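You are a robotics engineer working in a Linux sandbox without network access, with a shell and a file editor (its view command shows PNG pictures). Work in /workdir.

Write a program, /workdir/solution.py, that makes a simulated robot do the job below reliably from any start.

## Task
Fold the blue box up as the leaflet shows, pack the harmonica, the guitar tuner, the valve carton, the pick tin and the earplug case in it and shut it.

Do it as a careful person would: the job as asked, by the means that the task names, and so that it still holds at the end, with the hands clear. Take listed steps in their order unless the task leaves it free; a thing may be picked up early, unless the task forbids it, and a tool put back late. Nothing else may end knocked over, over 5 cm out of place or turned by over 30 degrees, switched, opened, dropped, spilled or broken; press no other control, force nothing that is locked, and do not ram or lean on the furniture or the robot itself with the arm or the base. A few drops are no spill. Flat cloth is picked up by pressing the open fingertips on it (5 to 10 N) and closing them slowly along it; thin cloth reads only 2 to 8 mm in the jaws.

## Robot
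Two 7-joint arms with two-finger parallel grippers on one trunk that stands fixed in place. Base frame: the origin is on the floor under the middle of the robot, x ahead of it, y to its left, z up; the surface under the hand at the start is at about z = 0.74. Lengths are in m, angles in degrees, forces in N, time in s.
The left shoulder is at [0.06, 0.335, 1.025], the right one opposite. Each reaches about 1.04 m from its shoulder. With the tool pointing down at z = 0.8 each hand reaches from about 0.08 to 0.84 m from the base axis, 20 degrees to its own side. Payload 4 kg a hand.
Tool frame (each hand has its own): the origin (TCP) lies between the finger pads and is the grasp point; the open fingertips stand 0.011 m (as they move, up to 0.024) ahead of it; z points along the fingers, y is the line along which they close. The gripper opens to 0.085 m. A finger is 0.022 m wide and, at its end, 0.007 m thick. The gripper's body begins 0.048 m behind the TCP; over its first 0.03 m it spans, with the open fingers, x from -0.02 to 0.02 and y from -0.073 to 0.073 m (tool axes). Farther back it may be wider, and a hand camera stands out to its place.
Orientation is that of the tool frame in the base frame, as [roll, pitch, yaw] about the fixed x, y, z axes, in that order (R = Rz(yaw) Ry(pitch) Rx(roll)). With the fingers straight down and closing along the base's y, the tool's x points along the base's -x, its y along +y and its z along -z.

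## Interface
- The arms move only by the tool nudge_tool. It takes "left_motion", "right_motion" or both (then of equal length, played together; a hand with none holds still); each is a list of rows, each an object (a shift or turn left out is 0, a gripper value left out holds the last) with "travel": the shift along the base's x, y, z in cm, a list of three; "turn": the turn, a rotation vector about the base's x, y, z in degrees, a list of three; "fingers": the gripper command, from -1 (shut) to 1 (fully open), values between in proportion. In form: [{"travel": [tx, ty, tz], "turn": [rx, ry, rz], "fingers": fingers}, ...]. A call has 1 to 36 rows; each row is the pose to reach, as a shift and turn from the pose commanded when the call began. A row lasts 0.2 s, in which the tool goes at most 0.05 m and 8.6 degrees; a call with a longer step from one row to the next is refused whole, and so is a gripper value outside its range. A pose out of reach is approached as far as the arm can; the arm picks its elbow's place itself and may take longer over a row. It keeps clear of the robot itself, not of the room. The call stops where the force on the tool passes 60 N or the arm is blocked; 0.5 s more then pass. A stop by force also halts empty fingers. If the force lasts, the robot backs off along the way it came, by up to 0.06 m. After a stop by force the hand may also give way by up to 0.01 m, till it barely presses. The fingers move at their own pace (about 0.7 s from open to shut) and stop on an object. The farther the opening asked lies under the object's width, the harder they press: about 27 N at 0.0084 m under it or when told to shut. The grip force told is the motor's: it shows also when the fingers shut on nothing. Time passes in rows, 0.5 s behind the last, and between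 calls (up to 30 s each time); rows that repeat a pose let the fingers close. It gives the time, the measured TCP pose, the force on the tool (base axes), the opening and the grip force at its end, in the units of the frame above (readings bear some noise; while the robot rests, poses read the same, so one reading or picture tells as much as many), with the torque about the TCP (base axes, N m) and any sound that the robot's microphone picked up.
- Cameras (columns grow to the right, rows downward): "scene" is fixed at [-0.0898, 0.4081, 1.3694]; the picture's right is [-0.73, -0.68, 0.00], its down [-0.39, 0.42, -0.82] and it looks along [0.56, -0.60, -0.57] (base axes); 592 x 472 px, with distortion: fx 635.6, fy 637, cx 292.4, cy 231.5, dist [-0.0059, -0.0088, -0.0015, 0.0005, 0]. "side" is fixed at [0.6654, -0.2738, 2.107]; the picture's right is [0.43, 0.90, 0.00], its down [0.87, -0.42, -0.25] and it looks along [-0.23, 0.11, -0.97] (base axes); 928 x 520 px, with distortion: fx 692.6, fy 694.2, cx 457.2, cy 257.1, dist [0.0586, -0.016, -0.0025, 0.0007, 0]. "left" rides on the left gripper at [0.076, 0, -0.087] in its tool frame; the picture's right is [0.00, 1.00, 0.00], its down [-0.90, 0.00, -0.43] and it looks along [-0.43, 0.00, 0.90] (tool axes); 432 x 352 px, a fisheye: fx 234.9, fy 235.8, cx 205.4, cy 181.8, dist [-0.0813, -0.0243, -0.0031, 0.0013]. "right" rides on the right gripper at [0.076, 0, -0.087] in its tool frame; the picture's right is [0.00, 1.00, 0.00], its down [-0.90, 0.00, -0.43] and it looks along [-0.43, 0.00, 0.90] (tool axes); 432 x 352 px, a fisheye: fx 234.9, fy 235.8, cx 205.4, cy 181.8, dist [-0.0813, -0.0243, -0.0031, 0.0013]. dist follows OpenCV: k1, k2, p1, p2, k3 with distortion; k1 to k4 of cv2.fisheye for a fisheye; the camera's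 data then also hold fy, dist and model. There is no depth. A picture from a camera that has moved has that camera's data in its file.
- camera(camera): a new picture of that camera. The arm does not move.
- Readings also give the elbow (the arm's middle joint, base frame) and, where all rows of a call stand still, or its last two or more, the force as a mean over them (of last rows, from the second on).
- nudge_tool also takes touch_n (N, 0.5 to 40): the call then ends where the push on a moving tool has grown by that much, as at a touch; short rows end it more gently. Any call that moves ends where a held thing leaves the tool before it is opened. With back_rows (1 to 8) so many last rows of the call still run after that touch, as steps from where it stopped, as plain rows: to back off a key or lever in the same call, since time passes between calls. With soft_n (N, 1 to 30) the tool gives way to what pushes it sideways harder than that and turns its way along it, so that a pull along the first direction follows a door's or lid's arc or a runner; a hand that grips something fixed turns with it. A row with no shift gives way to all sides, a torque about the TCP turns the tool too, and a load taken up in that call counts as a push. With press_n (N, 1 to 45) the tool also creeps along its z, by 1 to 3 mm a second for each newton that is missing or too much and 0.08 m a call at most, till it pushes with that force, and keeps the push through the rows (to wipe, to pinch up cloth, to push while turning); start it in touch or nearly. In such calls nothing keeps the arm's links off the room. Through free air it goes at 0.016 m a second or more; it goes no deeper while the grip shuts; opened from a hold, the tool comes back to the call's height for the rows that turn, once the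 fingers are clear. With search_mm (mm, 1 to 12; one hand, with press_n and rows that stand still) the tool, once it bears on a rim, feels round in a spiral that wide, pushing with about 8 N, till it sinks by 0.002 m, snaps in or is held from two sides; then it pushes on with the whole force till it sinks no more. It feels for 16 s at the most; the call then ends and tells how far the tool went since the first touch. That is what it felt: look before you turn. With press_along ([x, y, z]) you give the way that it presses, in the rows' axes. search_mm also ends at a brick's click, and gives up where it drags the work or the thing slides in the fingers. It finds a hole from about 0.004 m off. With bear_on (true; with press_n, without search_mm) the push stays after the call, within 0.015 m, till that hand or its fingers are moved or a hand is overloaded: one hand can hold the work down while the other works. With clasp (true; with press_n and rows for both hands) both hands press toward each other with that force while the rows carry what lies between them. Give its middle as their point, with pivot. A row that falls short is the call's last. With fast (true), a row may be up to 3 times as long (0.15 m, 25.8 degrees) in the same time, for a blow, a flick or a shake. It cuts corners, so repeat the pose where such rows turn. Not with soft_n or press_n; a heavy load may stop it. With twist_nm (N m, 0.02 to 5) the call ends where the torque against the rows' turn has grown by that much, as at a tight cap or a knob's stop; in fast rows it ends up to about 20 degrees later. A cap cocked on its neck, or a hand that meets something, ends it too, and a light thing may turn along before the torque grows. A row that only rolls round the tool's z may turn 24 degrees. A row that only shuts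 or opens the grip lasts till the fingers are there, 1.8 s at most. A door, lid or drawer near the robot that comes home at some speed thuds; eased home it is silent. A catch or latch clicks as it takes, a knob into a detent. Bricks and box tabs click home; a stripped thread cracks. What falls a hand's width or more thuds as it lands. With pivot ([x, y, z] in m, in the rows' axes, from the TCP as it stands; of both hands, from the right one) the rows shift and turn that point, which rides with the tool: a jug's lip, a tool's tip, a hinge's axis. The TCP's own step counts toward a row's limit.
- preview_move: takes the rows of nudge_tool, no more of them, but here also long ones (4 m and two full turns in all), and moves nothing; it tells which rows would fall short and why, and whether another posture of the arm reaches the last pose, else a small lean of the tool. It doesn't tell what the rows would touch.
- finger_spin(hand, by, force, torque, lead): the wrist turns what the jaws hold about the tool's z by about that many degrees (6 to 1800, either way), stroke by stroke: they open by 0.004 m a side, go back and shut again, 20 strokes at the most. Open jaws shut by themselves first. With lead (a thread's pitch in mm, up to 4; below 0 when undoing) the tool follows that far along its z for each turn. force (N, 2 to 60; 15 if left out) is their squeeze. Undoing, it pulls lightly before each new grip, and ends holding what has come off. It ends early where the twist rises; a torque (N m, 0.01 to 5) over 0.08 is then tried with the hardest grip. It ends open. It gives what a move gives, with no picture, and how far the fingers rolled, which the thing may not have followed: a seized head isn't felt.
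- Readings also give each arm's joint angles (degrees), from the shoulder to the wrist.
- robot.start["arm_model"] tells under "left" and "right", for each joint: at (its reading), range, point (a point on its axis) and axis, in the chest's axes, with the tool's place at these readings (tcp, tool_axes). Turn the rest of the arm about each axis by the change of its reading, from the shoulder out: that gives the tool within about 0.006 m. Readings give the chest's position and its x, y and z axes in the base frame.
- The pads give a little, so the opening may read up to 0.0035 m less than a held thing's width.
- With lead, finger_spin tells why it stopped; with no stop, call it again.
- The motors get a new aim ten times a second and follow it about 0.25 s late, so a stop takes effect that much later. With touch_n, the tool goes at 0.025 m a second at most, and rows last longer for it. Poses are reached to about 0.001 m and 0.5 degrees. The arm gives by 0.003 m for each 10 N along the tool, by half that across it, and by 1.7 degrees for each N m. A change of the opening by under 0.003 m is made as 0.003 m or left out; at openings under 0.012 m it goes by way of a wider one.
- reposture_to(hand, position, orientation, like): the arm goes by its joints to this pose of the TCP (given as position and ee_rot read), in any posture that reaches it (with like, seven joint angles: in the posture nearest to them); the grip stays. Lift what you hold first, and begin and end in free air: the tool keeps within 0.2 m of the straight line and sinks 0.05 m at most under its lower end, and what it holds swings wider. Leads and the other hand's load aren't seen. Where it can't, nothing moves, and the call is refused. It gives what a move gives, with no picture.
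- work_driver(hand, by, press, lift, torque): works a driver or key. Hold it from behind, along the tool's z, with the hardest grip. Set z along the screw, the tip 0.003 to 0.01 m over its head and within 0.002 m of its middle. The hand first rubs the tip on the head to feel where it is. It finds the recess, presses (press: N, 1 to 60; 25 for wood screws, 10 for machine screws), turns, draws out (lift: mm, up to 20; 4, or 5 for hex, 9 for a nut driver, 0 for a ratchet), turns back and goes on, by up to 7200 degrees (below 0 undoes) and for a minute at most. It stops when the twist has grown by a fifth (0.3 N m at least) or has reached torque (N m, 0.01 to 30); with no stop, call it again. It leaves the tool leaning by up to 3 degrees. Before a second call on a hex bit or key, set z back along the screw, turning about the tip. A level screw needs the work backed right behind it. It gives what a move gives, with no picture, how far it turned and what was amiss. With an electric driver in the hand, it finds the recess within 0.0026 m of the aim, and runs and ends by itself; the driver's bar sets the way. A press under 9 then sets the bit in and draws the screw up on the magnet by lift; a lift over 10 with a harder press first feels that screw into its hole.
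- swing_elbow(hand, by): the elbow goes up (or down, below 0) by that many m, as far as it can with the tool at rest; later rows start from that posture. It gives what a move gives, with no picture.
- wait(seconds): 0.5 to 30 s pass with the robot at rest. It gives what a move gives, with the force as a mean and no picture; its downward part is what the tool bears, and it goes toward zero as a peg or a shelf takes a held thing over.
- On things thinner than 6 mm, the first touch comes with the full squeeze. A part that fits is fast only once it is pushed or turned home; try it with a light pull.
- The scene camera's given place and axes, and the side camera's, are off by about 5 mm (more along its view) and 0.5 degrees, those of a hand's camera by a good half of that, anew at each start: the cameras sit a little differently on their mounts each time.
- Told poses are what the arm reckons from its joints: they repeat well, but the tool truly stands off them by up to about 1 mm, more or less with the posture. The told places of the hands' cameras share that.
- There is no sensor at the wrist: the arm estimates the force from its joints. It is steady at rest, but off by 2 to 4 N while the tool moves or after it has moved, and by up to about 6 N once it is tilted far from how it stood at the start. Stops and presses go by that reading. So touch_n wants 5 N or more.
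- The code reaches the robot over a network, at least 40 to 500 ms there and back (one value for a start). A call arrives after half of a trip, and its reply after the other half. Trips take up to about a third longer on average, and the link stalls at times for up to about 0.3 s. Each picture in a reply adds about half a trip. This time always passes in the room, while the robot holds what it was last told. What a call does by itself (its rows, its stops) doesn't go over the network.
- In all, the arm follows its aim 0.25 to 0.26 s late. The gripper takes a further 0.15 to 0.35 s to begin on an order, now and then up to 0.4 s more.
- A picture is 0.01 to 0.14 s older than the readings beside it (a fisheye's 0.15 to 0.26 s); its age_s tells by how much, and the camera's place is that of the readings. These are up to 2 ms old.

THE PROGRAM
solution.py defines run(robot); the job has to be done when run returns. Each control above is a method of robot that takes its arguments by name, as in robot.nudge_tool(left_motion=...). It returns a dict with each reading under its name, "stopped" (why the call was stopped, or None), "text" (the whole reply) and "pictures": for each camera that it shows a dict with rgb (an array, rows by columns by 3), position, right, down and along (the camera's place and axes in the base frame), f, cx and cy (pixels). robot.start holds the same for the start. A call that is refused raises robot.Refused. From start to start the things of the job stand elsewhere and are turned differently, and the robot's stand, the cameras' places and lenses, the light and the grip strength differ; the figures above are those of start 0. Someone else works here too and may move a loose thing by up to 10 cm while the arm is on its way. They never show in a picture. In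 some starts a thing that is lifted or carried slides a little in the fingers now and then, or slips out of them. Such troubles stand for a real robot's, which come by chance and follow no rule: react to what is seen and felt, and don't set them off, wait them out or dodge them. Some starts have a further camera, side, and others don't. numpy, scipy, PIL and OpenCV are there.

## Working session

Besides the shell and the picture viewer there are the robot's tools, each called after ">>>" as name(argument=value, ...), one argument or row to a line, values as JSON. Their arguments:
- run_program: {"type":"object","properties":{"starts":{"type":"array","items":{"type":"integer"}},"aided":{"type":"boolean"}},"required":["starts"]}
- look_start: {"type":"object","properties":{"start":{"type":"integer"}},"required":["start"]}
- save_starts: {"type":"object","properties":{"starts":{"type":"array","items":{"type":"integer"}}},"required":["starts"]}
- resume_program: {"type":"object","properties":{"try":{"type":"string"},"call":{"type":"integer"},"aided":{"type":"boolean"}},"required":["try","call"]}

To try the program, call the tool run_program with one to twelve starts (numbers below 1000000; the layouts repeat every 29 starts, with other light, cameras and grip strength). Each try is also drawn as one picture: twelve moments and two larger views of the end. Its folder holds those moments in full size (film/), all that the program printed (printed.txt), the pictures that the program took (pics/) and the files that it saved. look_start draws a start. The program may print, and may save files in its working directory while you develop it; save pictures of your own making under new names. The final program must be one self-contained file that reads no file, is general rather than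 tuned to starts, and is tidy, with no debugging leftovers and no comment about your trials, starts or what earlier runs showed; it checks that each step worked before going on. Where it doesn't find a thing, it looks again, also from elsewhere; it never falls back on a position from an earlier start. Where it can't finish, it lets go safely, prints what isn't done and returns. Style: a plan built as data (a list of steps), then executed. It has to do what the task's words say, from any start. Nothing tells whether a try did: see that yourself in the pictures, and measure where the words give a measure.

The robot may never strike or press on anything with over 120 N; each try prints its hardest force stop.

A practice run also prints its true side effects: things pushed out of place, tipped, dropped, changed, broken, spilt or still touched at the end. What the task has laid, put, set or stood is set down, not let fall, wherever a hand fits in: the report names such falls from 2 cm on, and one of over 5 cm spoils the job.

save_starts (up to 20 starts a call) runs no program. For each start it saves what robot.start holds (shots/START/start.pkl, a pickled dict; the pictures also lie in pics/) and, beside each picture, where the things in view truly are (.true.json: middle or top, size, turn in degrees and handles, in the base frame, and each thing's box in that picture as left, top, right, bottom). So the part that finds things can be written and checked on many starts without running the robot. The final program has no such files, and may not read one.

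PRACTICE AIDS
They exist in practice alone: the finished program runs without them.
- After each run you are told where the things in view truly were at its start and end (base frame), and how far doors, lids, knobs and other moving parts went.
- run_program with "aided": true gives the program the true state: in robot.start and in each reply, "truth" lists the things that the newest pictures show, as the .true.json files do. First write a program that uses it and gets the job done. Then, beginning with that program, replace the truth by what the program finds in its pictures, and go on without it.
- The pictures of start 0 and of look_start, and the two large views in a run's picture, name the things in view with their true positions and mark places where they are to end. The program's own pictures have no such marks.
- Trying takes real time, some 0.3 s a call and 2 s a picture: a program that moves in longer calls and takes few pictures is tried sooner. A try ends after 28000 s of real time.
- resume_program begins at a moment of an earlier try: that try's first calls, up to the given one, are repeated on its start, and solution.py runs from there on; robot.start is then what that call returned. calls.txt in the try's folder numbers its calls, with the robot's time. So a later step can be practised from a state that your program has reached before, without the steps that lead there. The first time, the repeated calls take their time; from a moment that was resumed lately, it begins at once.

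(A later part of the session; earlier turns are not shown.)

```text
truly, parts that move: blue box left side turns from 90 (shut) to 0 (open) degrees: 0 at the start, 0 to 146.8 on the way, 89.7 at the end; blue box left front ear turns from 90 (shut) to 0 (open) degrees: -0 at the start, -27.9 to 147.7 on the way, 89.6 at the end; blue box left back ear turns from 90 (shut) to 0 (open) degrees: 0 at the start, -27.9 to 148.9 on the way, 89.5 at the end; blue box front wall turns from 90 (shut) to 0 (open) degrees: -0 at the start, -0.1 to 90.6 on the way, 89.5 at the end; blue box wall top turns from 90 (shut) to 0 (open) degrees: -0 at the start, -0 to 95 on the way, 90.7 at the end; blue box back wall turns from 90 (shut) to 0 (open) degrees: -0 at the start, -0.4 to 90.5 on the way, 87.7 at the end; blue box inner wall turns from 90 (shut) to 0 (open) degrees: -0 at the start, -0 to 152.8 on the way, 89.3 at the end; blue box left lid wing turns from 90 (shut) to 0 (open) degrees: 0 at the start, 0 to 164.4 on the way, 98 at the end
The box is folded, packed and shut.

start 206: the program ran to its end; ended at 1323 s after 539 calls; force stops 0; side effects: none; picture: runs/073_start206/film.png
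truly, at the start (base frame, m): blue box middle [0.61, -0.157, 0.741], turned 175.0 degrees; harmonica middle [0.468, 0.066, 0.749], turned -134.0 degrees; blue box inside top [0.609, -0.158, 0.743], turned 175.0 degrees; guitar tuner middle [0.621, 0.099, 0.748], turned -128.0 degrees; valve carton middle [0.402, 0.2, 0.752], turned -173.0 degrees; pick tin middle [0.712, 0.118, 0.749], turned 87.0 degrees; earplug case middle [0.521, 0.247, 0.749], turned 170.0 degrees; folded orange t-shirt middle [0.513, 0.441, 0.771], turned -89.0 degrees; blue box right side middle [0.487, -0.146, 0.741], turned to 0.0 degrees (shut 90.0, open 0.0); blue box right front ear middle [0.497, -0.038, 0.741], turned to -0.0 degrees (shut 90.0, open 0.0); folded orange t-shirt middle [0.523, 0.445, 0.75], turned -91.0 degrees; blue box right back ear middle [0.478, -0.253, 0.741], turned to 0.0 degrees (shut 90.0, open 0.0); blue box front wall middle [0.619, -0.049, 0.741], turned to -0.0 degrees (shut 90.0, open 0.0); blue box wall top middle [0.622, -0.019, 0.741], turned to -0.0 degrees (shut 90.0, open 0.0); blue box back wall middle [0.6, -0.264, 0.741], turned to -0.0 degrees (shut 90.0, open 0.0); blue box inner wall middle [0.624, 0.01, 0.741], turned to -0.0 degrees (shut 90.0, open 0.0)
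truly, at the end (base frame, m): blue box middle [0.47, -0.154, 0.741], turned -177.0 degrees; harmonica middle [0.474, -0.205, 0.752], turned 2.0 degrees; blue box inside top [0.47, -0.156, 0.743], turned -177.0 degrees; guitar tuner middle [0.494, -0.135, 0.751], turned 92.0 degrees; valve carton middle [0.447, -0.14, 0.755], turned 92.0 degrees; pick tin middle [0.409, -0.156, 0.752], turned 93.0 degrees; earplug case middle [0.533, -0.151, 0.752], turned -88.0 degrees; blue box wall top middle [0.467, -0.076, 0.795], turned to 90.3 degrees (shut 90.0, open 0.0); blue box front wall middle [0.466, -0.072, 0.768], turned to 89.5 degrees (shut 90.0, open 0.0); blue box inner wall middle [0.467, -0.079, 0.768], turned to 90.2 degrees (shut 90.0, open 0.0); blue box lid middle [0.47, -0.161, 0.794], turned to 93.0 degrees (shut 90.0, open 0.0); blue box lid flap middle [0.467, -0.083, 0.771], turned to 85.5 degrees (shut 90.0, open 0.0); blue box right front ear middle [0.399, -0.079, 0.768], turned to 89.6 degrees (shut 90.0, open 0.0); blue box left front ear middle [0.534, -0.073, 0.768], turned to 89.6 degrees (shut 90.0, open 0.0); blue box back wall middle [0.474, -0.237, 0.768], turned to 87.7 degrees (shut 90.0, open 0.0); blue box right back ear middle [0.406, -0.235, 0.768], turned to 89.5 degrees (shut 90.0, open 0.0)
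truly, parts that move: blue box right side turns from 90 (shut) to 0 (open) degrees: 0 at the start, 0 to 146.8 on the way, 89.6 at the end; blue box right front ear turns from 90 (shut) to 0 (open) degrees: -0 at the start, -27.9 to 147.5 on the way, 89.6 at the end; blue box right back ear turns from 90 (shut) to 0 (open) degrees: 0 at the start, -27.9 to 147.9 on the way, 89.5 at the end; blue box front wall turns from 90 (shut) to 0 (open) degrees: -0 at the start, -0.1 to 90.5 on the way, 89.5 at the end; blue box wall top turns from 90 (shut) to 0 (open) degrees: -0 at the start, -0 to 95 on the way, 90.3 at the end; blue box back wall turns from 90 (shut) to 0 (open) degrees: -0 at the start, -0.4 to 90.4 on the way, 87.7 at the end; blue box inner wall turns from 90 (shut) to 0 (open) degrees: -0 at the start, -0 to 150.5 on the way, 90.2 at the end; blue box right lid wing turns from 90 (shut) to 0 (open) degrees: 0 at the start, 0 to 168.8 on the way, 100.4 at the end
roll the inner wall in and lock it: the left hand was stopped: stopped in row 2 (left hand): the held thing left the tool; the commanded pose is now the measured one; the front wall stands at 51 degrees
pack the valve carton: the left hand was stopped: stopped in row 10 (left hand): the held thing left the tool; the commanded pose is now the measured one; it is not seen in its place
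The box is folded, packed and shut.

start 207: the program ran to its end; ended at 1241 s after 519 calls; force stops 0; side effects: none; picture: runs/073_start207/film.png
truly, at the start (base frame, m): blue box middle [0.447, -0.155, 0.741], turned 160.0 degrees; harmonica middle [0.464, 0.22, 0.749], turned -112.0 degrees; blue box inside top [0.447, -0.157, 0.743], turned 160.0 degrees; guitar tuner middle [0.714, 0.23, 0.748], turned -170.0 degrees; valve carton middle [0.425, 0.341, 0.752], turned 114.0 degrees; pick tin middle [0.356, 0.138, 0.749], turned 169.0 degrees; earplug case middle [0.643, 0.299, 0.749], turned -119.0 degrees; blue box left front ear middle [0.599, -0.096, 0.741], turned to -0.0 degrees (shut 90.0, open 0.0); blue box left side middle [0.563, -0.197, 0.741], turned to 0.0 degrees (shut 90.0, open 0.0); blue box front wall middle [0.484, -0.053, 0.741], turned to -0.0 degrees (shut 90.0, open 0.0); blue box wall top middle [0.494, -0.025, 0.741], turned to -0.0 degrees (shut 90.0, open 0.0); blue box inner wall middle [0.504, 0.002, 0.741], turned to -0.0 degrees (shut 90.0, open 0.0); blue box left back ear middle [0.526, -0.298, 0.741], turned to 0.0 degrees (shut 90.0, open 0.0); blue box back wall middle [0.41, -0.257, 0.741], turned to -0.0 degrees (shut 90.0, open 0.0); box leaflet middle [0.779, -0.057, 0.873], turned -73.0 degrees; blue box right front ear middle [0.368, -0.012, 0.741], turned to -0.0 degrees (shut 90.0, open 0.0)
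truly, at the end (base frame, m): blue box middle [0.471, -0.131, 0.741], turned -177.0 degrees; harmonica middle [0.47, -0.183, 0.752], turned 3.0 degrees; blue box inside top [0.471, -0.133, 0.743], turned -177.0 degrees; guitar tuner middle [0.494, -0.113, 0.751], turned 93.0 degrees; valve carton middle [0.446, -0.116, 0.755], turned 93.0 degrees; pick tin middle [0.408, -0.134, 0.752], turned -87.0 degrees; earplug case middle [0.532, -0.126, 0.752], turned -86.0 degrees; blue box wall top middle [0.466, -0.053, 0.794], turned to 90.8 degrees (shut 90.0, open 0.0); blue box front wall middle [0.466, -0.05, 0.768], turned to 89.5 degrees (shut 90.0, open 0.0); blue box inner wall middle [0.466, -0.056, 0.768], turned to 89.3 degrees (shut 90.0, open 0.0); blue box lid middle [0.471, -0.138, 0.792], turned to 93.7 degrees (shut 90.0, open 0.0); blue box lid flap middle [0.466, -0.061, 0.768], turned to 85.1 degrees (shut 90.0, open 0.0); blue box right front ear middle [0.399, -0.057, 0.768], turned to 89.6 degrees (shut 90.0, open 0.0); blue box left front ear middle [0.533, -0.049, 0.768], turned to 89.6 degrees (shut 90.0, open 0.0); blue box back wall middle [0.476, -0.214, 0.768], turned to 87.7 degrees (shut 90.0, open 0.0); blue box left back ear middle [0.543, -0.206, 0.768], turned to 89.5 degrees (shut 90.0, open 0.0)
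truly, parts that move: blue box left front ear turns from 90 (shut) to 0 (open) degrees: -0 at the start, -27.9 to 145.2 on the way, 89.6 at the end; blue box left side turns from 90 (shut) to 0 (open) degrees: 0 at the start, 0 to 146.6 on the way, 89.6 at the end; blue box front wall turns from 90 (shut) to 0 (open) degrees: -0 at the start, -0.1 to 90.6 on the way, 89.5 at the end; blue box wall top turns from 90 (shut) to 0 (open) degrees: -0 at the start, -0 to 95 on the way, 90.8 at the end; blue box inner wall turns from 90 (shut) to 0 (open) degrees: -0 at the start, -0 to 147.2 on the way, 89.3 at the end; blue box left back ear turns from 90 (shut) to 0 (open) degrees: 0 at the start, -27.9 to 148.7 on the way, 89.5 at the end; blue box back wall turns from 90 (shut) to 0 (open) degrees: -0 at the start, -0.5 to 90.5 on the way, 87.7 at the end; blue box right front ear turns from 90 (shut) to 0 (open) degrees: -0 at the start, -37.4 to 148.9 on the way, 89.6 at the end
shut the lid: the lid does not go down; the lid stands at 78 degrees
The box is folded, packed and shut.

start 208: the program ran to its end; ended at 733 s after 336 calls; force stops 1, the hardest at 60 N; side effects: none; picture: runs/073_start208/film.png
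truly, at the start (base frame, m): blue box middle [0.45, -0.14, 0.741], turned 160.0 degrees; harmonica middle [0.352, 0.144, 0.749], turned 111.0 degrees; blue box inside top [0.449, -0.142, 0.743], turned 160.0 degrees; guitar tuner middle [0.634, 0.181, 0.748], turned -34.0 degrees; valve carton middle [0.553, 0.195, 0.752], turned -82.0 degrees; pick tin middle [0.392, 0.251, 0.749], turned -125.0 degrees; earplug case middle [0.487, 0.146, 0.749], turned 44.0 degrees; blue box left side middle [0.566, -0.181, 0.741], turned to 0.0 degrees (shut 90.0, open 0.0); blue box left back ear middle [0.53, -0.283, 0.741], turned to 0.0 degrees (shut 90.0, open 0.0); blue box back wall middle [0.414, -0.242, 0.741], turned to -0.0 degrees (shut 90.0, open 0.0); blue box left front ear middle [0.602, -0.08, 0.741], turned to -0.0 degrees (shut 90.0, open 0.0); blue box front wall middle [0.486, -0.038, 0.741], turned to -0.0 degrees (shut 90.0, open 0.0); blue box wall top middle [0.496, -0.01, 0.741], turned to -0.0 degrees (shut 90.0, open 0.0); box leaflet middle [0.784, -0.155, 0.873], turned -77.0 degrees; blue box right side middle [0.334, -0.099, 0.741], turned to 0.0 degrees (shut 90.0, open 0.0); blue box inner wall middle [0.506, 0.018, 0.741], turned to -0.0 degrees (shut 90.0, open 0.0)
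truly, at the end (base frame, m): blue box middle [0.442, -0.15, 0.741], turned -179.0 degrees; harmonica middle [0.352, 0.144, 0.749], turned 111.0 degrees; blue box inside top [0.442, -0.152, 0.743], turned -179.0 degrees; guitar tuner middle [0.634, 0.181, 0.748], turned -34.0 degrees; valve carton middle [0.553, 0.195, 0.752], turned -82.0 degrees; pick tin middle [0.392, 0.251, 0.749], turned -125.0 degrees; earplug case middle [0.487, 0.146, 0.749], turned 44.0 degrees; blue box wall top middle [0.439, -0.037, 0.787], turned to 59.3 degrees (shut 90.0, open 0.0); blue box inner wall middle [0.44, -0.063, 0.798], turned to 50.8 degrees (shut 90.0, open 0.0); blue box right back ear middle [0.376, -0.231, 0.768], turned to 87.6 degrees (shut 90.0, open 0.0); blue box front wall middle [0.44, -0.052, 0.763], turned to 52.1 degrees (shut 90.0, open 0.0); blue box left back ear middle [0.511, -0.228, 0.769], turned to 87.1 degrees (shut 90.0, open 0.0); blue box right front ear middle [0.373, -0.072, 0.768], turned to 87.4 degrees (shut 90.0, open 0.0); blue box right side middle [0.345, -0.152, 0.768], turned to 89.4 degrees (shut 90.0, open 0.0); blue box left front ear middle [0.508, -0.068, 0.769], turned to 86.1 degrees (shut 90.0, open 0.0); blue box back wall middle [0.444, -0.258, 0.741], turned to 0.0 degrees (shut 90.0, open 0.0)
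truly, parts that move: blue box left side turns from 90 (shut) to 0 (open) degrees: 0 at the start, 0 to 146.8 on the way, 88.3 at the end; blue box left back ear turns from 90 (shut) to 0 (open) degrees: 0 at the start, -27.9 to 148.5 on the way, 87.1 at the end; blue box back wall turns from 90 (shut) to 0 (open) degrees: -0 at the start, -0.1 to 0.2 on the way, 0 at the end; blue box left front ear turns from 90 (shut) to 0 (open) degrees: -0 at the start, -27.9 to 146.3 on the way, 86.1 at the end; blue box front wall turns from 90 (shut) to 0 (open) degrees: -0 at the start, -0.1 to 90.5 on the way, 52.1 at the end; blue box wall top turns from 90 (shut) to 0 (open) degrees: -0 at the start, -0 to 101.6 on the way, 59.3 at the end; blue box right side turns from 90 (shut) to 0 (open) degrees: 0 at the start, 0 to 149.6 on the way, 89.4 at the end; blue box inner wall turns from 90 (shut) to 0 (open) degrees: -0 at the start, -0 to 90.4 on the way, 50.8 at the end
roll the inner wall in and lock it: the front wall stands at 51 degrees
roll the inner wall in and lock it: the left hand was stopped: stopped in row 2 (left hand): the held thing left the tool; the commanded pose is now the measured one; the front wall stands at 54 degrees
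roll the inner wall in and lock it: the left hand was stopped: stopped in row 2 (left hand): the held thing left the tool; the commanded pose is now the measured one; the front wall stands at 53 degrees
roll the inner wall in and lock it: the front wall stands at 52 degrees
Not done: roll the inner wall in and lock it, make room for the far wing, fold up the far wing, make room for the lid, fold up the near wing, fold up the flap, fold up the back wall, pack the guitar tuner, pack the valve carton, pack the pick tin, pack the earplug case, pack the harmonica, keep the things off the walls, shut the lid

start 209: the program ran to its end; ended at 462 s after 162 calls; force stops 4, the hardest at 72 N; side effects: none; picture: runs/073_start209/film.png
truly, at the start (base frame, m): blue box middle [0.417, -0.085, 0.741], turned -177.0 degrees; harmonica middle [0.444, 0.328, 0.749], turned -118.0 degrees; blue box inside top [0.417, -0.086, 0.743], turned -177.0 degrees; guitar tuner middle [0.537, 0.329, 0.748], turned 120.0 degrees; valve carton middle [0.466, 0.191, 0.752], turned -62.0 degrees; pick tin middle [0.55, 0.139, 0.749], turned 91.0 degrees; earplug case middle [0.689, 0.13, 0.749], turned -82.0 degrees; folded orange t-shirt middle [0.463, 0.59, 0.771], turned -89.0 degrees; blue box left side middle [0.54, -0.079, 0.741], turned to 0.0 degrees (shut 90.0, open 0.0); folded orange t-shirt middle [0.473, 0.594, 0.75], turned -91.0 degrees; blue box front wall middle [0.412, 0.024, 0.741], turned to -0.0 degrees (shut 90.0, open 0.0); blue box back wall middle [0.422, -0.193, 0.741], turned to -0.0 degrees (shut 90.0, open 0.0); blue box left front ear middle [0.535, 0.029, 0.741], turned to -0.0 degrees (shut 90.0, open 0.0); blue box wall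 top middle [0.41, 0.054, 0.741], turned to -0.0 degrees (shut 90.0, open 0.0); blue box left back ear middle [0.544, -0.186, 0.741], turned to 0.0 degrees (shut 90.0, open 0.0); blue box right side middle [0.294, -0.09, 0.741], turned to -0.0 degrees (shut 90.0, open 0.0)
truly, at the end (base frame, m): blue box middle [0.442, -0.148, 0.742], turned -177.0 degrees; harmonica middle [0.444, 0.328, 0.749], turned -118.0 degrees; blue box inside top [0.442, -0.15, 0.743], turned -177.0 degrees; guitar tuner middle [0.537, 0.329, 0.748], turned 120.0 degrees; valve carton middle [0.466, 0.191, 0.752], turned -62.0 degrees; pick tin middle [0.55, 0.139, 0.749], turned 91.0 degrees; earplug case middle [0.689, 0.13, 0.749], turned -82.0 degrees; blue box right back ear middle [0.372, -0.231, 0.774], turned to 89.0 degrees (shut 90.0, open 0.0); blue box inner wall middle [0.432, 0.019, 0.743], turned to -0.0 degrees (shut 90.0, open 0.0); blue box left back ear middle [0.517, -0.223, 0.772], turned to 88.0 degrees (shut 90.0, open 0.0); blue box wall top middle [0.434, -0.01, 0.742], turned to -0.0 degrees (shut 90.0, open 0.0); blue box right side middle [0.339, -0.154, 0.767], turned to 76.4 degrees (shut 90.0, open 0.0); blue box back wall middle [0.448, -0.256, 0.741], turned to 0.0 degrees (shut 90.0, open 0.0); blue box front wall middle [0.435, -0.04, 0.742], turned to 0.8 degrees (shut 90.0, open 0.0); blue box left front ear middle [0.508, -0.064, 0.772], turned to 86.3 degrees (shut 90.0, open 0.0); blue box right front ear middle [0.323, -0.049, 0.765], turned to -19.6 degrees (shut 90.0, open 0.0)
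truly, parts that move: blue box left side turns from 90 (shut) to 0 (open) degrees: 0 at the start, 0 to 146.7 on the way, 81.3 at the end; blue box front wall turns from 90 (shut) to 0 (open) degrees: -0 at the start, -0 to 0.9 on the way, 0.8 at the end; blue box back wall turns from 90 (shut) to 0 (open) degrees: -0 at the start, -0.1 to 0.2 on the way, 0 at the end; blue box left front ear turns from 90 (shut) to 0 (open) degrees: -0 at the start, -27.9 to 146.4 on the way, 86.3 at the end; blue box wall top turns from 90 (shut) to 0 (open) degrees: -0 at the start, -0 to -0 on the way, -0 at the end; blue box left back ear turns from 90 (shut) to 0 (open) degrees: 0 at the start, -27.9 to 148.5 on the way, 88 at the end; blue box right side turns from 90 (shut) to 0 (open) degrees: -0 at the start, -0 to 150.2 on the way, 76.4 at the end; blue box inner wall turns from 90 (shut) to 0 (open) degrees: -0 at the start, -0 to -0 on the way, -0 at the end
turn in the near front ear: the left hand was stopped: stopped in row 10 (left hand): the force on the tool passed its limit at 72 N (the readings are from after the stop); the commanded pose is now the measured one; the near front ear stands at -0 degrees
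turn in the near front ear: the left hand was stopped: stopped in row 10 (left hand): the force on the tool passed its limit at 69 N (the readings are from after the stop); the commanded pose is now the measured one; the near front ear stands at -1 degrees
turn in the near front ear: the left hand was stopped: stopped in row 10 (left hand): the force on the tool passed its limit at 71 N (the readings are from after the stop); the commanded pose is now the measured one; the near front ear stands at -0 degrees
turn in the near front ear: the left hand was stopped: stopped in row 10 (left hand): the force on the tool passed its limit at 70 N (the readings are from after the stop); the commanded pose is now the measured one; the near front ear stands at -0 degrees
Not done: turn in the near front ear, make room for the front wall, stand the near side upright, stand the far side upright, crease the inner wall, fold up the front wall, make room for the roll, roll the inner wall in and lock it, make room for the far wing, fold up the far wing, make room for the lid, fold up the near wing, fold up the flap, fold up the back wall, pack the guitar tuner, pack the valve carton, pack the pick tin, pack the earplug case, pack the harmonica, keep the things off the walls, shut the lid

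start 210: the program ran to its end; ended at 997 s after 403 calls; force stops 0; side effects: none; picture: runs/073_start210/film.png
truly, at the start (base frame, m): blue box middle [0.51, -0.109, 0.741], turned 179.0 degrees; harmonica middle [0.398, 0.235, 0.749], turned 78.0 degrees; blue box inside top [0.51, -0.111, 0.743], turned 179.0 degrees; guitar tuner middle [0.597, 0.263, 0.748], turned -50.0 degrees; valve carton middle [0.359, 0.084, 0.752], turned 120.0 degrees; pick tin middle [0.495, 0.231, 0.749], turned 20.0 degrees; earplug case middle [0.514, 0.144, 0.749], turned 36.0 degrees; blue box back wall middle [0.508, -0.217, 0.741], turned to -0.0 degrees (shut 90.0, open 0.0); blue box left side middle [0.633, -0.111, 0.741], turned to 0.0 degrees (shut 90.0, open 0.0); blue box left back ear middle [0.631, -0.218, 0.741], turned to 0.0 degrees (shut 90.0, open 0.0); blue box right side middle [0.386, -0.107, 0.741], turned to 0.0 degrees (shut 90.0, open 0.0); blue box right back ear middle [0.385, -0.215, 0.741], turned to 0.0 degrees (shut 90.0, open 0.0); blue box front wall middle [0.511, -0.001, 0.741], turned to -0.0 degrees (shut 90.0, open 0.0); blue box lid middle [0.507, -0.32, 0.741], turned to 0.0 degrees (shut 90.0, open 0.0); blue box wall top middle [0.511, 0.029, 0.741], turned to -0.0 degrees (shut 90.0, open 0.0); blue box left front ear middle [0.634, -0.003, 0.741], turned to -0.0 degrees (shut 90.0, open 0.0)
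truly, at the end (base frame, m): blue box middle [0.466, -0.141, 0.741], turned 177.0 degrees; harmonica middle [0.398, 0.235, 0.749], turned 78.0 degrees; blue box inside top [0.466, -0.143, 0.743], turned 177.0 degrees; guitar tuner middle [0.597, 0.263, 0.748], turned -50.0 degrees; valve carton middle [0.359, 0.084, 0.752], turned 120.0 degrees; pick tin middle [0.495, 0.231, 0.749], turned 20.0 degrees; earplug case middle [0.514, 0.144, 0.749], turned 36.0 degrees; blue box wall top middle [0.473, -0.029, 0.786], turned to 78.0 degrees (shut 90.0, open 0.0); blue box inner wall middle [0.471, -0.057, 0.796], turned to 34.3 degrees (shut 90.0, open 0.0); blue box right back ear middle [0.393, -0.216, 0.77], turned to 87.7 degrees (shut 90.0, open 0.0); blue box left back ear middle [0.53, -0.224, 0.769], turned to 87.1 degrees (shut 90.0, open 0.0); blue box front wall middle [0.472, -0.043, 0.763], turned to 52.3 degrees (shut 90.0, open 0.0); blue box right front ear middle [0.403, -0.058, 0.77], turned to 88.0 degrees (shut 90.0, open 0.0); blue box back wall middle [0.46, -0.249, 0.741], turned to -0.0 degrees (shut 90.0, open 0.0); blue box right side middle [0.369, -0.135, 0.768], turned to 86.9 degrees (shut 90.0, open 0.0); blue box left side middle [0.564, -0.147, 0.768], turned to 88.2 degrees (shut 90.0, open 0.0)
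truly, parts that move: blue box back wall turns from 90 (shut) to 0 (open) degrees: -0 at the start, -0 to 0.3 on the way, -0 at the end; blue box left side turns from 90 (shut) to 0 (open) degrees: 0 at the start, 0 to 146.7 on the way, 88.2 at the end; blue box left back ear turns from 90 (shut) to 0 (open) degrees: 0 at the start, -27.9 to 149.2 on the way, 87.1 at the end; blue box right side turns from 90 (shut) to 0 (open) degrees: 0 at the start, 0 to 144.6 on the way, 86.9 at the end; blue box right back ear turns from 90 (shut) to 0 (open) degrees: 0 at the start, -23.3 to 149 on the way, 87.7 at the end; blue box front wall turns from 90 (shut) to 0 (open) degrees: -0 at the start, -0.1 to 90.6 on the way, 52.3 at the end; blue box lid turns from 90 (shut) to 0 (open) degrees: 0 at the start, -0.2 to 0 on the way, -0.1 at the end; blue box wall top turns from 90 (shut) to 0 (open) degrees: -0 at the start, -0 to 135.8 on the way, 78 at the end
roll the inner wall in and lock it: the front wall stands at 47 degrees
roll the inner wall in and lock it: the front wall stands at 45 degrees
roll the inner wall in and lock it: the front wall stands at 44 degrees
roll the inner wall in and lock it: the front wall stands at 44 degrees
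Not done: roll the inner wall in and lock it, make room for the far wing, fold up the far wing, make room for the lid, fold up the near wing, fold up the flap, fold up the back wall, pack the guitar tuner, pack the valve carton, pack the pick tin, pack the earplug case, pack the harmonica, keep the things off the walls, shut the lid

start 211: the program ran to its end; ended at 1221 s after 512 calls; force stops 0; side effects: none; picture: runs/073_start211/film.png
truly, at the start (base frame, m): blue box middle [0.446, -0.095, 0.741], turned 169.0 degrees; harmonica middle [0.327, 0.153, 0.749], turned -54.0 degrees; blue box inside top [0.446, -0.097, 0.743], turned 169.0 degrees; guitar tuner middle [0.558, 0.131, 0.748], turned -160.0 degrees; valve carton middle [0.397, 0.346, 0.752], turned -73.0 degrees; pick tin middle [0.507, 0.278, 0.749], turned -93.0 degrees; earplug case middle [0.414, 0.251, 0.749], turned 3.0 degrees; orange t-shirt middle [0.665, 0.494, 0.778], its own corners (two of the hem, then the upper outer ends) [[0.653, 0.475, 0.745], [0.662, 0.527, 0.746], [0.636, 0.583, 0.745], [0.726, 0.445, 0.745]], the middle of its top edge [0.658, 0.52, 0.813], 18% lying open; card tray middle [0.665, 0.505, 0.762], turned -90.0 degrees; folded orange t-shirt middle [0.413, 0.54, 0.771], turned -89.0 degrees; blue box right side middle [0.325, -0.072, 0.741], turned to 0.0 degrees (shut 90.0, open 0.0); folded orange t-shirt middle [0.423, 0.544, 0.75], turned -91.0 degrees; blue box right front ear middle [0.346, 0.034, 0.741], turned to -0.0 degrees (shut 90.0, open 0.0); blue box front wall middle [0.467, 0.011, 0.741], turned to -0.0 degrees (shut 90.0, open 0.0); blue box wall top middle [0.473, 0.04, 0.741], turned to -0.0 degrees (shut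 90.0, open 0.0); blue box inner wall middle [0.478, 0.069, 0.741], turned to -0.0 degrees (shut 90.0, open 0.0)
truly, at the end (base frame, m): blue box middle [0.472, -0.127, 0.741], turned -177.0 degrees; harmonica middle [0.472, -0.177, 0.752], turned 3.0 degrees; blue box inside top [0.472, -0.129, 0.743], turned -177.0 degrees; guitar tuner middle [0.495, -0.108, 0.751], turned 92.0 degrees; valve carton middle [0.447, -0.108, 0.755], turned -87.0 degrees; pick tin middle [0.41, -0.127, 0.752], turned -87.0 degrees; earplug case middle [0.533, -0.121, 0.752], turned 93.0 degrees; blue box wall top middle [0.468, -0.049, 0.794], turned to 90.7 degrees (shut 90.0, open 0.0); blue box front wall middle [0.468, -0.045, 0.768], turned to 89.5 degrees (shut 90.0, open 0.0); blue box inner wall middle [0.468, -0.052, 0.768], turned to 89.7 degrees (shut 90.0, open 0.0); blue box lid middle [0.472, -0.134, 0.793], turned to 93.1 degrees (shut 90.0, open 0.0); blue box lid flap middle [0.468, -0.057, 0.77], turned to 85.4 degrees (shut 90.0, open 0.0); blue box right front ear middle [0.401, -0.052, 0.768], turned to 89.6 degrees (shut 90.0, open 0.0); blue box left front ear middle [0.535, -0.046, 0.768], turned to 89.6 degrees (shut 90.0, open 0.0); blue box back wall middle [0.476, -0.21, 0.768], turned to 87.7 degrees (shut 90.0, open 0.0); blue box right back ear middle [0.409, -0.209, 0.768], turned to 89.5 degrees (shut 90.0, open 0.0)
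truly, parts that move: blue box right side turns from 90 (shut) to 0 (open) degrees: 0 at the start, 0 to 149.2 on the way, 89.6 at the end; blue box right front ear turns from 90 (shut) to 0 (open) degrees: -0 at the start, -38.6 to 147.7 on the way, 89.6 at the end; blue box front wall turns from 90 (shut) to 0 (open) degrees: -0 at the start, -0.1 to 90.5 on the way, 89.5 at the end; blue box wall top turns from 90 (shut) to 0 (open) degrees: -0 at the start, -0 to 95 on the way, 90.7 at the end; blue box inner wall turns from 90 (shut) to 0 (open) degrees: -0 at the start, -0 to 147.1 on the way, 89.7 at the end; blue box right back ear turns from 90 (shut) to 0 (open) degrees: 0 at the start, -38.5 to 150.2 on the way, 89.5 at the end; blue box back wall turns from 90 (shut) to 0 (open) degrees: -0 at the start, -0.4 to 90.5 on the way, 87.7 at the end; blue box left side turns from 90 (shut) to 0 (open) degrees: 0 at the start, 0 to 147.1 on the way, 89.7 at the end
The box is folded, packed and shut.

start 212: the program ran to its end; ended at 419 s after 166 calls; force stops 4, the hardest at 71 N; side effects: none; picture: runs/073_start212/film.png
truly, at the start (base frame, m): blue box middle [0.423, -0.178, 0.741], turned 154.0 degrees; harmonica middle [0.334, 0.234, 0.749], turned 53.0 degrees; blue box inside top [0.422, -0.179, 0.743], turned 154.0 degrees; guitar tuner middle [0.436, 0.252, 0.748], turned 101.0 degrees; valve carton middle [0.459, 0.087, 0.752], turned 12.0 degrees; pick tin middle [0.557, 0.087, 0.749], turned -94.0 degrees; earplug case middle [0.513, 0.181, 0.749], turned 91.0 degrees; orange t-shirt middle [0.665, 0.445, 0.778], its own corners (two of the hem, then the upper outer ends) [[0.653, 0.426, 0.745], [0.662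, 0.477, 0.746], [0.635, 0.533, 0.745], [0.726, 0.395, 0.745]], the middle of its top edge [0.658, 0.47, 0.813], 18% lying open; blue box left side middle [0.534, -0.231, 0.741], turned to 0.0 degrees (shut 90.0, open 0.0); blue box left front ear middle [0.58, -0.134, 0.741], turned to -0.0 degrees (shut 90.0, open 0.0); folded orange t-shirt middle [0.413, 0.49, 0.771], turned -89.0 degrees; blue box front wall middle [0.47, -0.08, 0.741], turned to -0.0 degrees (shut 90.0, open 0.0); card tray middle [0.665, 0.455, 0.762], turned -90.0 degrees; blue box wall top middle [0.483, -0.053, 0.741], turned to -0.0 degrees (shut 90.0, open 0.0); folded orange t-shirt middle [0.423, 0.495, 0.75], turned -91.0 degrees; blue box left back ear middle [0.488, -0.328, 0.741], turned to 0.0 degrees (shut 90.0, open 0.0)
truly, at the end (base frame, m): blue box middle [0.479, -0.174, 0.742], turned -178.0 degrees; harmonica middle [0.334, 0.234, 0.749], turned 53.0 degrees; blue box inside top [0.479, -0.176, 0.743], turned -178.0 degrees; guitar tuner middle [0.436, 0.252, 0.748], turned 101.0 degrees; valve carton middle [0.459, 0.087, 0.752], turned 12.0 degrees; pick tin middle [0.557, 0.087, 0.749], turned -94.0 degrees; earplug case middle [0.513, 0.181, 0.749], turned 91.0 degrees; blue box right back ear middle [0.408, -0.256, 0.774], turned to 88.4 degrees (shut 90.0, open 0.0); blue box inner wall middle [0.474, -0.007, 0.743], turned to 0.0 degrees (shut 90.0, open 0.0); blue box left back ear middle [0.553, -0.252, 0.772], turned to 87.4 degrees (shut 90.0, open 0.0); blue box wall top middle [0.475, -0.036, 0.742], turned to 0.0 degrees (shut 90.0, open 0.0); blue box right side middle [0.377, -0.177, 0.768], turned to 77.9 degrees (shut 90.0, open 0.0); blue box back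 wall middle [0.482, -0.283, 0.742], turned to 0.0 degrees (shut 90.0, open 0.0); blue box front wall middle [0.476, -0.066, 0.742], turned to 0.8 degrees (shut 90.0, open 0.0); blue box right front ear middle [0.363, -0.073, 0.765], turned to -22.2 degrees (shut 90.0, open 0.0); blue box left front ear middle [0.548, -0.092, 0.772], turned to 86.4 degrees (shut 90.0, open 0.0)
truly, parts that move: blue box left side turns from 90 (shut) to 0 (open) degrees: 0 at the start, 0 to 146.7 on the way, 81.9 at the end; blue box left front ear turns from 90 (shut) to 0 (open) degrees: -0 at the start, -27.9 to 145.9 on the way, 86.4 at the end; blue box front wall turns from 90 (shut) to 0 (open) degrees: -0 at the start, -0.1 to 0.9 on the way, 0.8 at the end; blue box wall top turns from 90 (shut) to 0 (open) degrees: -0 at the start, -0 to -0 on the way, 0 at the end; blue box left back ear turns from 90 (shut) to 0 (open) degrees: 0 at the start, -27.9 to 148.8 on the way, 87.4 at the end; blue box inner wall turns from 90 (shut) to 0 (open) degrees: -0 at the start, -0 to -0 on the way, 0 at the end; blue box back wall turns from 90 (shut) to 0 (open) degrees: -0 at the start, -0 to 0.2 on the way, 0 at the end; blue box right side turns from 90 (shut) to 0 (open) degrees: 0 at the start, 0 to 150.9 on the way, 77.9 at the end
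turn in the near front ear: the left hand was stopped: stopped in row 10 (left hand): the force on the tool passed its limit at 70 N (the readings are from after the stop); the commanded pose is now the measured one; the near front ear stands at -0 degrees
turn in the near front ear: the left hand was stopped: stopped in row 10 (left hand): the force on the tool passed its limit at 66 N (the readings are from after the stop); the commanded pose is now the measured one; the near front ear stands at -0 degrees
turn in the near front ear: the left hand was stopped: stopped in row 10 (left hand): the force on the tool passed its limit at 65 N (the readings are from after the stop); the commanded pose is now the measured one; the near front ear stands at -0 degrees
turn in the near front ear: the left hand was stopped: stopped in row 10 (left hand): the force on the tool passed its limit at 71 N (the readings are from after the stop); the commanded pose is now the measured one; the near front ear stands at -0 degrees
Not done: turn in the near front ear, make room for the front wall, stand the near side upright, stand the far side upright, crease the inner wall, fold up the front wall, make room for the roll, roll the inner wall in and lock it, make room for the far wing, fold up the far wing, make room for the lid, fold up the near wing, fold up the flap, fold up the back wall, pack the guitar tuner, pack the valve carton, pack the pick tin, pack the earplug case, pack the harmonica, keep the things off the walls, shut the lid

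start 213: the program ran to its end; ended at 1261 s after 533 calls; force stops 0; side effects: none; picture: runs/073_start213/film.png
truly, at the start (base frame, m): blue box middle [0.567, -0.096, 0.741], turned -180.0 degrees; harmonica middle [0.477, 0.17, 0.749], turned 128.0 degrees; blue box inside top [0.567, -0.098, 0.743], turned -180.0 degrees; guitar tuner middle [0.68, 0.346, 0.748], turned -63.0 degrees; valve carton middle [0.598, 0.288, 0.752], turned 56.0 degrees; pick tin middle [0.709, 0.237, 0.749], turned 76.0 degrees; earplug case middle [0.512, 0.311, 0.749], turned -42.0 degrees; blue box right side middle [0.443, -0.097, 0.741], turned to 0.0 degrees (shut 90.0, open 0.0); blue box right front ear middle [0.443, 0.01, 0.741], turned to -0.0 degrees (shut 90.0, open 0.0); blue box right back ear middle [0.444, -0.205, 0.741], turned to 0.0 degrees (shut 90.0, open 0.0); blue box front wall middle [0.566, 0.012, 0.741], turned to -0.0 degrees (shut 90.0, open 0.0); blue box wall top middle [0.566, 0.042, 0.741], turned to -0.0 degrees (shut 90.0, open 0.0); blue box back wall middle [0.567, -0.204, 0.741], turned to -0.0 degrees (shut 90.0, open 0.0); blue box inner wall middle [0.565, 0.071, 0.741], turned to -0.0 degrees (shut 90.0, open 0.0); blue box left side middle [0.69, -0.095, 0.741], turned to 0.0 degrees (shut 90.0, open 0.0); blue box right lid wing middle [0.456, -0.312, 0.741], turned to 0.0 degrees (shut 90.0, open 0.0)
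truly, at the end (base frame, m): blue box middle [0.515, -0.077, 0.741], turned -177.0 degrees; harmonica middle [0.516, -0.127, 0.752], turned -176.0 degrees; blue box inside top [0.515, -0.078, 0.743], turned -177.0 degrees; guitar tuner middle [0.538, -0.058, 0.751], turned -87.0 degrees; valve carton middle [0.491, -0.06, 0.755], turned -87.0 degrees; pick tin middle [0.453, -0.078, 0.752], turned 93.0 degrees; earplug case middle [0.575, -0.072, 0.752], turned -87.0 degrees; blue box wall top middle [0.51, 0.002, 0.794], turned to 90.5 degrees (shut 90.0, open 0.0); blue box front wall middle [0.51, 0.005, 0.768], turned to 89.5 degrees (shut 90.0, open 0.0); blue box lid flap middle [0.511, -0.006, 0.774], turned to 86.5 degrees (shut 90.0, open 0.0); blue box lid middle [0.515, -0.084, 0.795], turned to 91.9 degrees (shut 90.0, open 0.0); blue box inner wall middle [0.51, -0.001, 0.768], turned to 89.9 degrees (shut 90.0, open 0.0); blue box right front ear middle [0.443, -0.002, 0.768], turned to 89.6 degrees (shut 90.0, open 0.0); blue box left front ear middle [0.578, 0.006, 0.768], turned to 89.6 degrees (shut 90.0, open 0.0); blue box back wall middle [0.52, -0.159, 0.768], turned to 87.6 degrees (shut 90.0, open 0.0); blue box left back ear middle [0.586, -0.151, 0.768], turned to 89.5 degrees (shut 90.0, open 0.0)
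truly, parts that move: blue box right side turns from 90 (shut) to 0 (open) degrees: 0 at the start, 0 to 146.9 on the way, 89.6 at the end; blue box right front ear turns from 90 (shut) to 0 (open) degrees: -0 at the start, -28.2 to 148.4 on the way, 89.6 at the end; blue box right back ear turns from 90 (shut) to 0 (open) degrees: 0 at the start, -28.1 to 146.4 on the way, 89.5 at the end; blue box front wall turns from 90 (shut) to 0 (open) degrees: -0 at the start, -0.1 to 90.5 on the way, 89.5 at the end; blue box wall top turns from 90 (shut) to 0 (open) degrees: -0 at the start, -0 to 95 on the way, 90.5 at the end; blue box back wall turns from 90 (shut) to 0 (open) degrees: -0 at the start, -0.5 to 90.3 on the way, 87.6 at the end; blue box inner wall turns from 90 (shut) to 0 (open) degrees: -0 at the start, -0 to 149.8 on the way, 89.9 at the end; blue box left side turns from 90 (shut) to 0 (open) degrees: 0 at the start, 0 to 144.7 on the way, 89.6 at the end
pack the valve carton: it is not in the fingers; it is not seen in its place
The box is folded, packed and shut.

start 214: the program ran to its end; ended at 1286 s after 570 calls; force stops 0; side effects: none; picture: runs/073_start214/film.png
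truly, at the start (base frame, m): blue box middle [0.478, -0.213, 0.741], turned -172.0 degrees; harmonica middle [0.437, 0.082, 0.749], turned -44.0 degrees; blue box inside top [0.478, -0.215, 0.743], turned -172.0 degrees; guitar tuner middle [0.562, 0.113, 0.748], turned -98.0 degrees; valve carton middle [0.672, 0.093, 0.752], turned 95.0 degrees; pick tin middle [0.61, 0.215, 0.749], turned 142.0 degrees; earplug case middle [0.49, 0.196, 0.749], turned -110.0 degrees; blue box left side middle [0.6, -0.197, 0.741], turned to 0.0 degrees (shut 90.0, open 0.0); blue box front wall middle [0.463, -0.106, 0.741], turned to -0.0 degrees (shut 90.0, open 0.0); blue box back wall middle [0.492, -0.32, 0.741], turned to -0.0 degrees (shut 90.0, open 0.0); blue box wall top middle [0.46, -0.076, 0.741], turned to -0.0 degrees (shut 90.0, open 0.0); blue box left front ear middle [0.586, -0.09, 0.741], turned to -0.0 degrees (shut 90.0, open 0.0); blue box left back ear middle [0.614, -0.304, 0.741], turned to 0.0 degrees (shut 90.0, open 0.0); folded orange t-shirt middle [0.513, 0.44, 0.771], turned -89.0 degrees; blue box right side middle [0.355, -0.229, 0.741], turned to 0.0 degrees (shut 90.0, open 0.0); blue box inner wall middle [0.456, -0.047, 0.741], turned to -0.0 degrees (shut 90.0, open 0.0)
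truly, at the end (base frame, m): blue box middle [0.469, -0.153, 0.741], turned -177.0 degrees; harmonica middle [0.467, -0.205, 0.752], turned 3.0 degrees; blue box inside top [0.469, -0.155, 0.743], turned -177.0 degrees; guitar tuner middle [0.492, -0.133, 0.751], turned -87.0 degrees; valve carton middle [0.444, -0.136, 0.755], turned 93.0 degrees; pick tin middle [0.406, -0.155, 0.752], turned 93.0 degrees; earplug case middle [0.53, -0.148, 0.752], turned -87.0 degrees; blue box wall top middle [0.465, -0.075, 0.794], turned to 91.1 degrees (shut 90.0, open 0.0); blue box front wall middle [0.465, -0.072, 0.768], turned to 89.5 degrees (shut 90.0, open 0.0); blue box inner wall middle [0.465, -0.078, 0.768], turned to 89.4 degrees (shut 90.0, open 0.0); blue box lid flap middle [0.465, -0.083, 0.771], turned to 85.5 degrees (shut 90.0, open 0.0); blue box lid middle [0.469, -0.16, 0.794], turned to 92.9 degrees (shut 90.0, open 0.0); blue box right front ear middle [0.398, -0.078, 0.768], turned to 89.6 degrees (shut 90.0, open 0.0); blue box left front ear middle [0.532, -0.071, 0.768], turned to 89.6 degrees (shut 90.0, open 0.0); blue box back wall middle [0.473, -0.236, 0.768], turned to 87.7 degrees (shut 90.0, open 0.0); blue box left back ear middle [0.54, -0.228, 0.768], turned to 89.5 degrees (shut 90.0, open 0.0)
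truly, parts that move: blue box left side turns from 90 (shut) to 0 (open) degrees: 0 at the start, 0 to 146.6 on the way, 89.7 at the end; blue box front wall turns from 90 (shut) to 0 (open) degrees: -0 at the start, -0.1 to 90.6 on the way, 89.5 at the end; blue box back wall turns from 90 (shut) to 0 (open) degrees: -0 at the start, -0.6 to 90.5 on the way, 87.7 at the end; blue box wall top turns from 90 (shut) to 0 (open) degrees: -0 at the start, -0 to 95 on the way, 91.1 at the end; blue box left front ear turns from 90 (shut) to 0 (open) degrees: -0 at the start, -27.9 to 145.3 on the way, 89.6 at the end; blue box left back ear turns from 90 (shut) to 0 (open) degrees: 0 at the start, -27.9 to 145.7 on the way, 89.5 at the end; blue box right side turns from 90 (shut) to 0 (open) degrees: 0 at the start, 0 to 146.5 on the way, 89.6 at the end; blue box inner wall turns from 90 (shut) to 0 (open) degrees: -0 at the start, -0 to 154.5 on the way, 89.4 at the end
pack the earplug case: the fingers met something on the way down; it is not seen in its place
pack the earplug case: the fingers met something on the way down; it is not seen in its place
pack the earplug case: the fingers met something on the way down; it is not seen in its place
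The box is folded, packed and shut.
```

View /workdir/runs/073_start209/film.png

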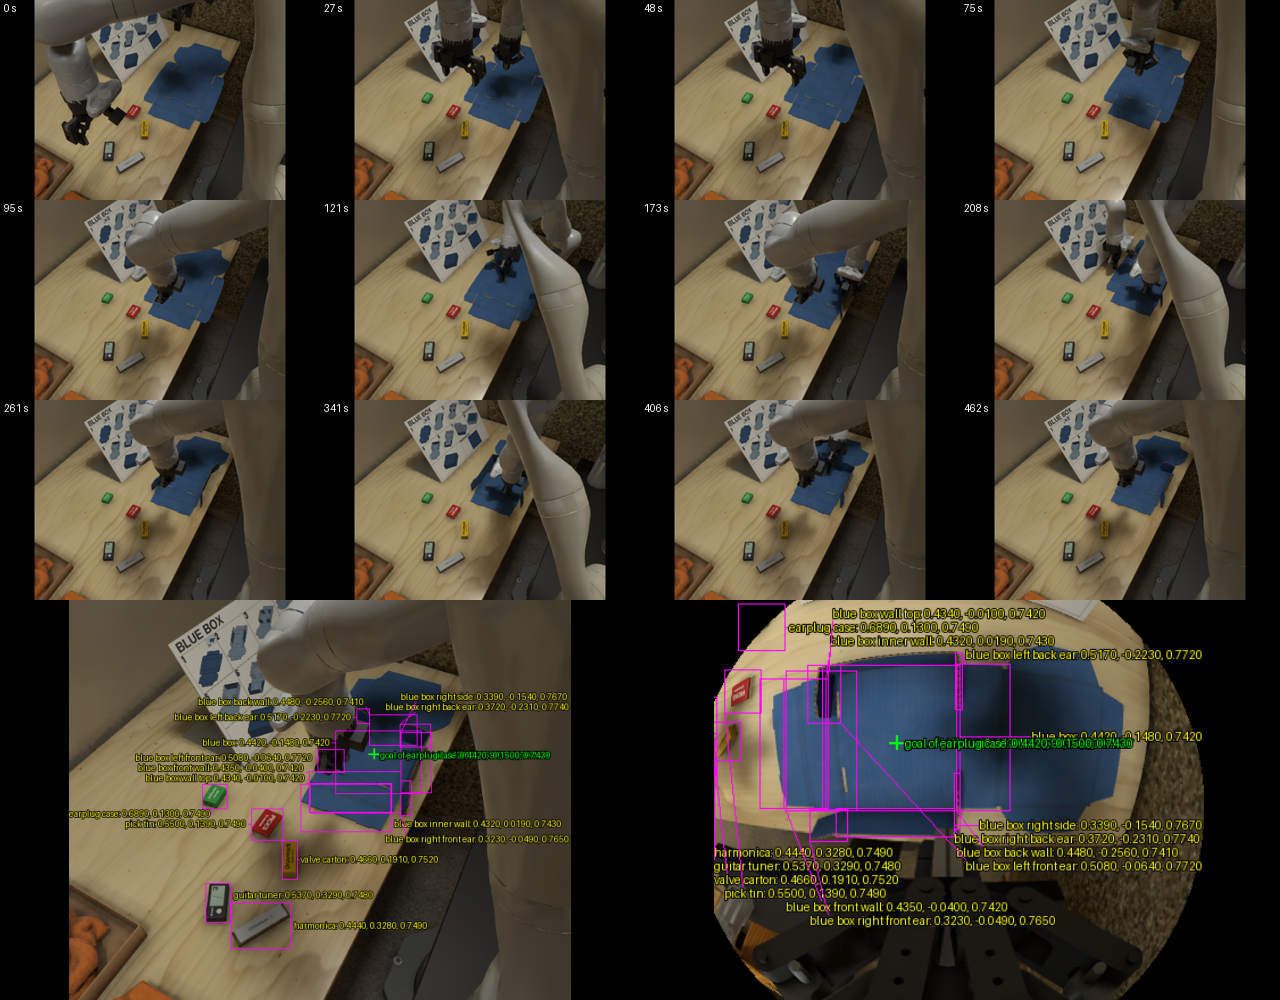

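```bash
cd /workdir; cat w/stub.py; cat w/pl.sh w/sm.sh w/sp.sh; ls runs/073_start209 runs/073_start209/pics | head -70; tail -32 runs/073_start209/calls.txt | cut -c1-200
```

```text
import sys; sys.path.insert(0,'/workdir/w')
import full
def run(robot): full.run(robot)
#!/bin/bash
# plain log: pl.sh RUN [from-step] [lines]
sed -n "/^-- ${2:-0} /,\$p" /workdir/runs/$1/log.txt | sed -E 's/ ELB[-0-9.]*//; s/ ([lr][bf]e|[lr]s|fw|wt|iw)=(8[4-9]|9[0-3])//g; s, (ns|fs|fbe|nbe|ffe|nfe|fw|wt|iw)(8[3-9]|9[0-5])/(8[4-9]|9[0-3]),,g; s/ [lr]lw=9[3-7]//g; s/ +/ /g; s/\[ /[/g' | cut -c1-200 | head -${3:-60}
#!/bin/bash
# summary of a run: sm.sh NNN [from-step]
for d in /workdir/runs/$1_start*; do echo "=== $d"; sed -n "/^-- ${2:-0} /,\$p" $d/log.txt | grep -E '^(##|--|!!|Trace|[A-Za-z]*Error)' | awk '/^--/{printf "%s%s:", (n++?"\n":""), $2; next}{printf " %s", $0} END{print ""}' | sed 's/## //g' | sed -E 's, (ns|fs|fbe|nbe|ffe|nfe|fw|wt|iw)(8[3-9]|9[0-5])/(8[4-9]|9[0-3]),,g; s, out,,g' | cut -c1-${3:-260}; done
#!/bin/bash
./sm.sh $1 ${2:-22} ${3:-2500} | sed -E 's/box\([^)]*\) err\([^)]*\) [0-9.]+ [0-9.]+ (ffe.. nfe.. )?fwg[^ ]* nw[^ ]* flap[45][^ ]* bw[^ ]* lid[^ ]*/|/g; s/\[ +/[/g; s/ +/ /g'
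runs/073_start209:
calls.txt
film
film.png
pics
printed.txt
solution.py

runs/073_start209/pics:
000_left.json
000_left.png
000_right.json
000_right.png
000_scene.json
000_scene.png
000_side.json
000_side.png
007_right.json
007_right.png
011_right.json
011_right.png
018_right.json
018_right.png
022_right.json
022_right.png
026_right.json
026_right.png
031_left.json
031_left.png
035_left.json
035_left.png
039_left.json
039_left.png
043_left.json
043_left.png
048_left.json
048_left.png
051_right.json
051_right.png
074_left.json
074_left.png
076_right.json
076_right.png
086_left.json
086_left.png
088_right.json
088_right.png
110_left.json
110_left.png
113_right.json
113_right.png
117_left.json
117_left.png
119_right.json
119_right.png
131_left.json
131_left.png
134_right.json
134_right.png
145_left.json
145_left.png
147_right.json
147_right.png
159_left.json
159_left.png
161_right.json
161_right.png
168_left.json
168_left.png
170_right.json
131 399.8 s nudge_tool
132 403.3 s nudge_tool
133 406.0 s nudge_tool
134 408.6 s nudge_tool
135 410.0 s wait
136 410.4 s camera
137 412.0 s wait
138 412.4 s camera
139 416.1 s nudge_tool
140 419.6 s nudge_tool
141 422.3 s nudge_tool
142 424.9 s nudge_tool
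143 426.3 s wait
144 426.7 s camera
145 428.3 s wait
146 428.8 s camera
147 432.6 s nudge_tool
148 436.2 s nudge_tool
149 438.9 s nudge_tool
150 441.5 s nudge_tool
151 442.9 s wait
152 443.4 s camera
153 445.0 s wait
154 445.4 s camera
155 449.1 s nudge_tool
156 452.2 s nudge_tool
157 455.0 s nudge_tool
158 457.5 s nudge_tool
159 458.9 s wait
160 459.4 s camera
161 461.0 s wait
162 461.4 s camera
```

```bash
cd /workdir; cp solution.py w/sol_073.py; cat > solution.py <<'E'
import sys; sys.path.insert(0,'/workdir/w')
import full
def run(robot): full.run(robot,stop=15)
E
```

```text
(no output)
```

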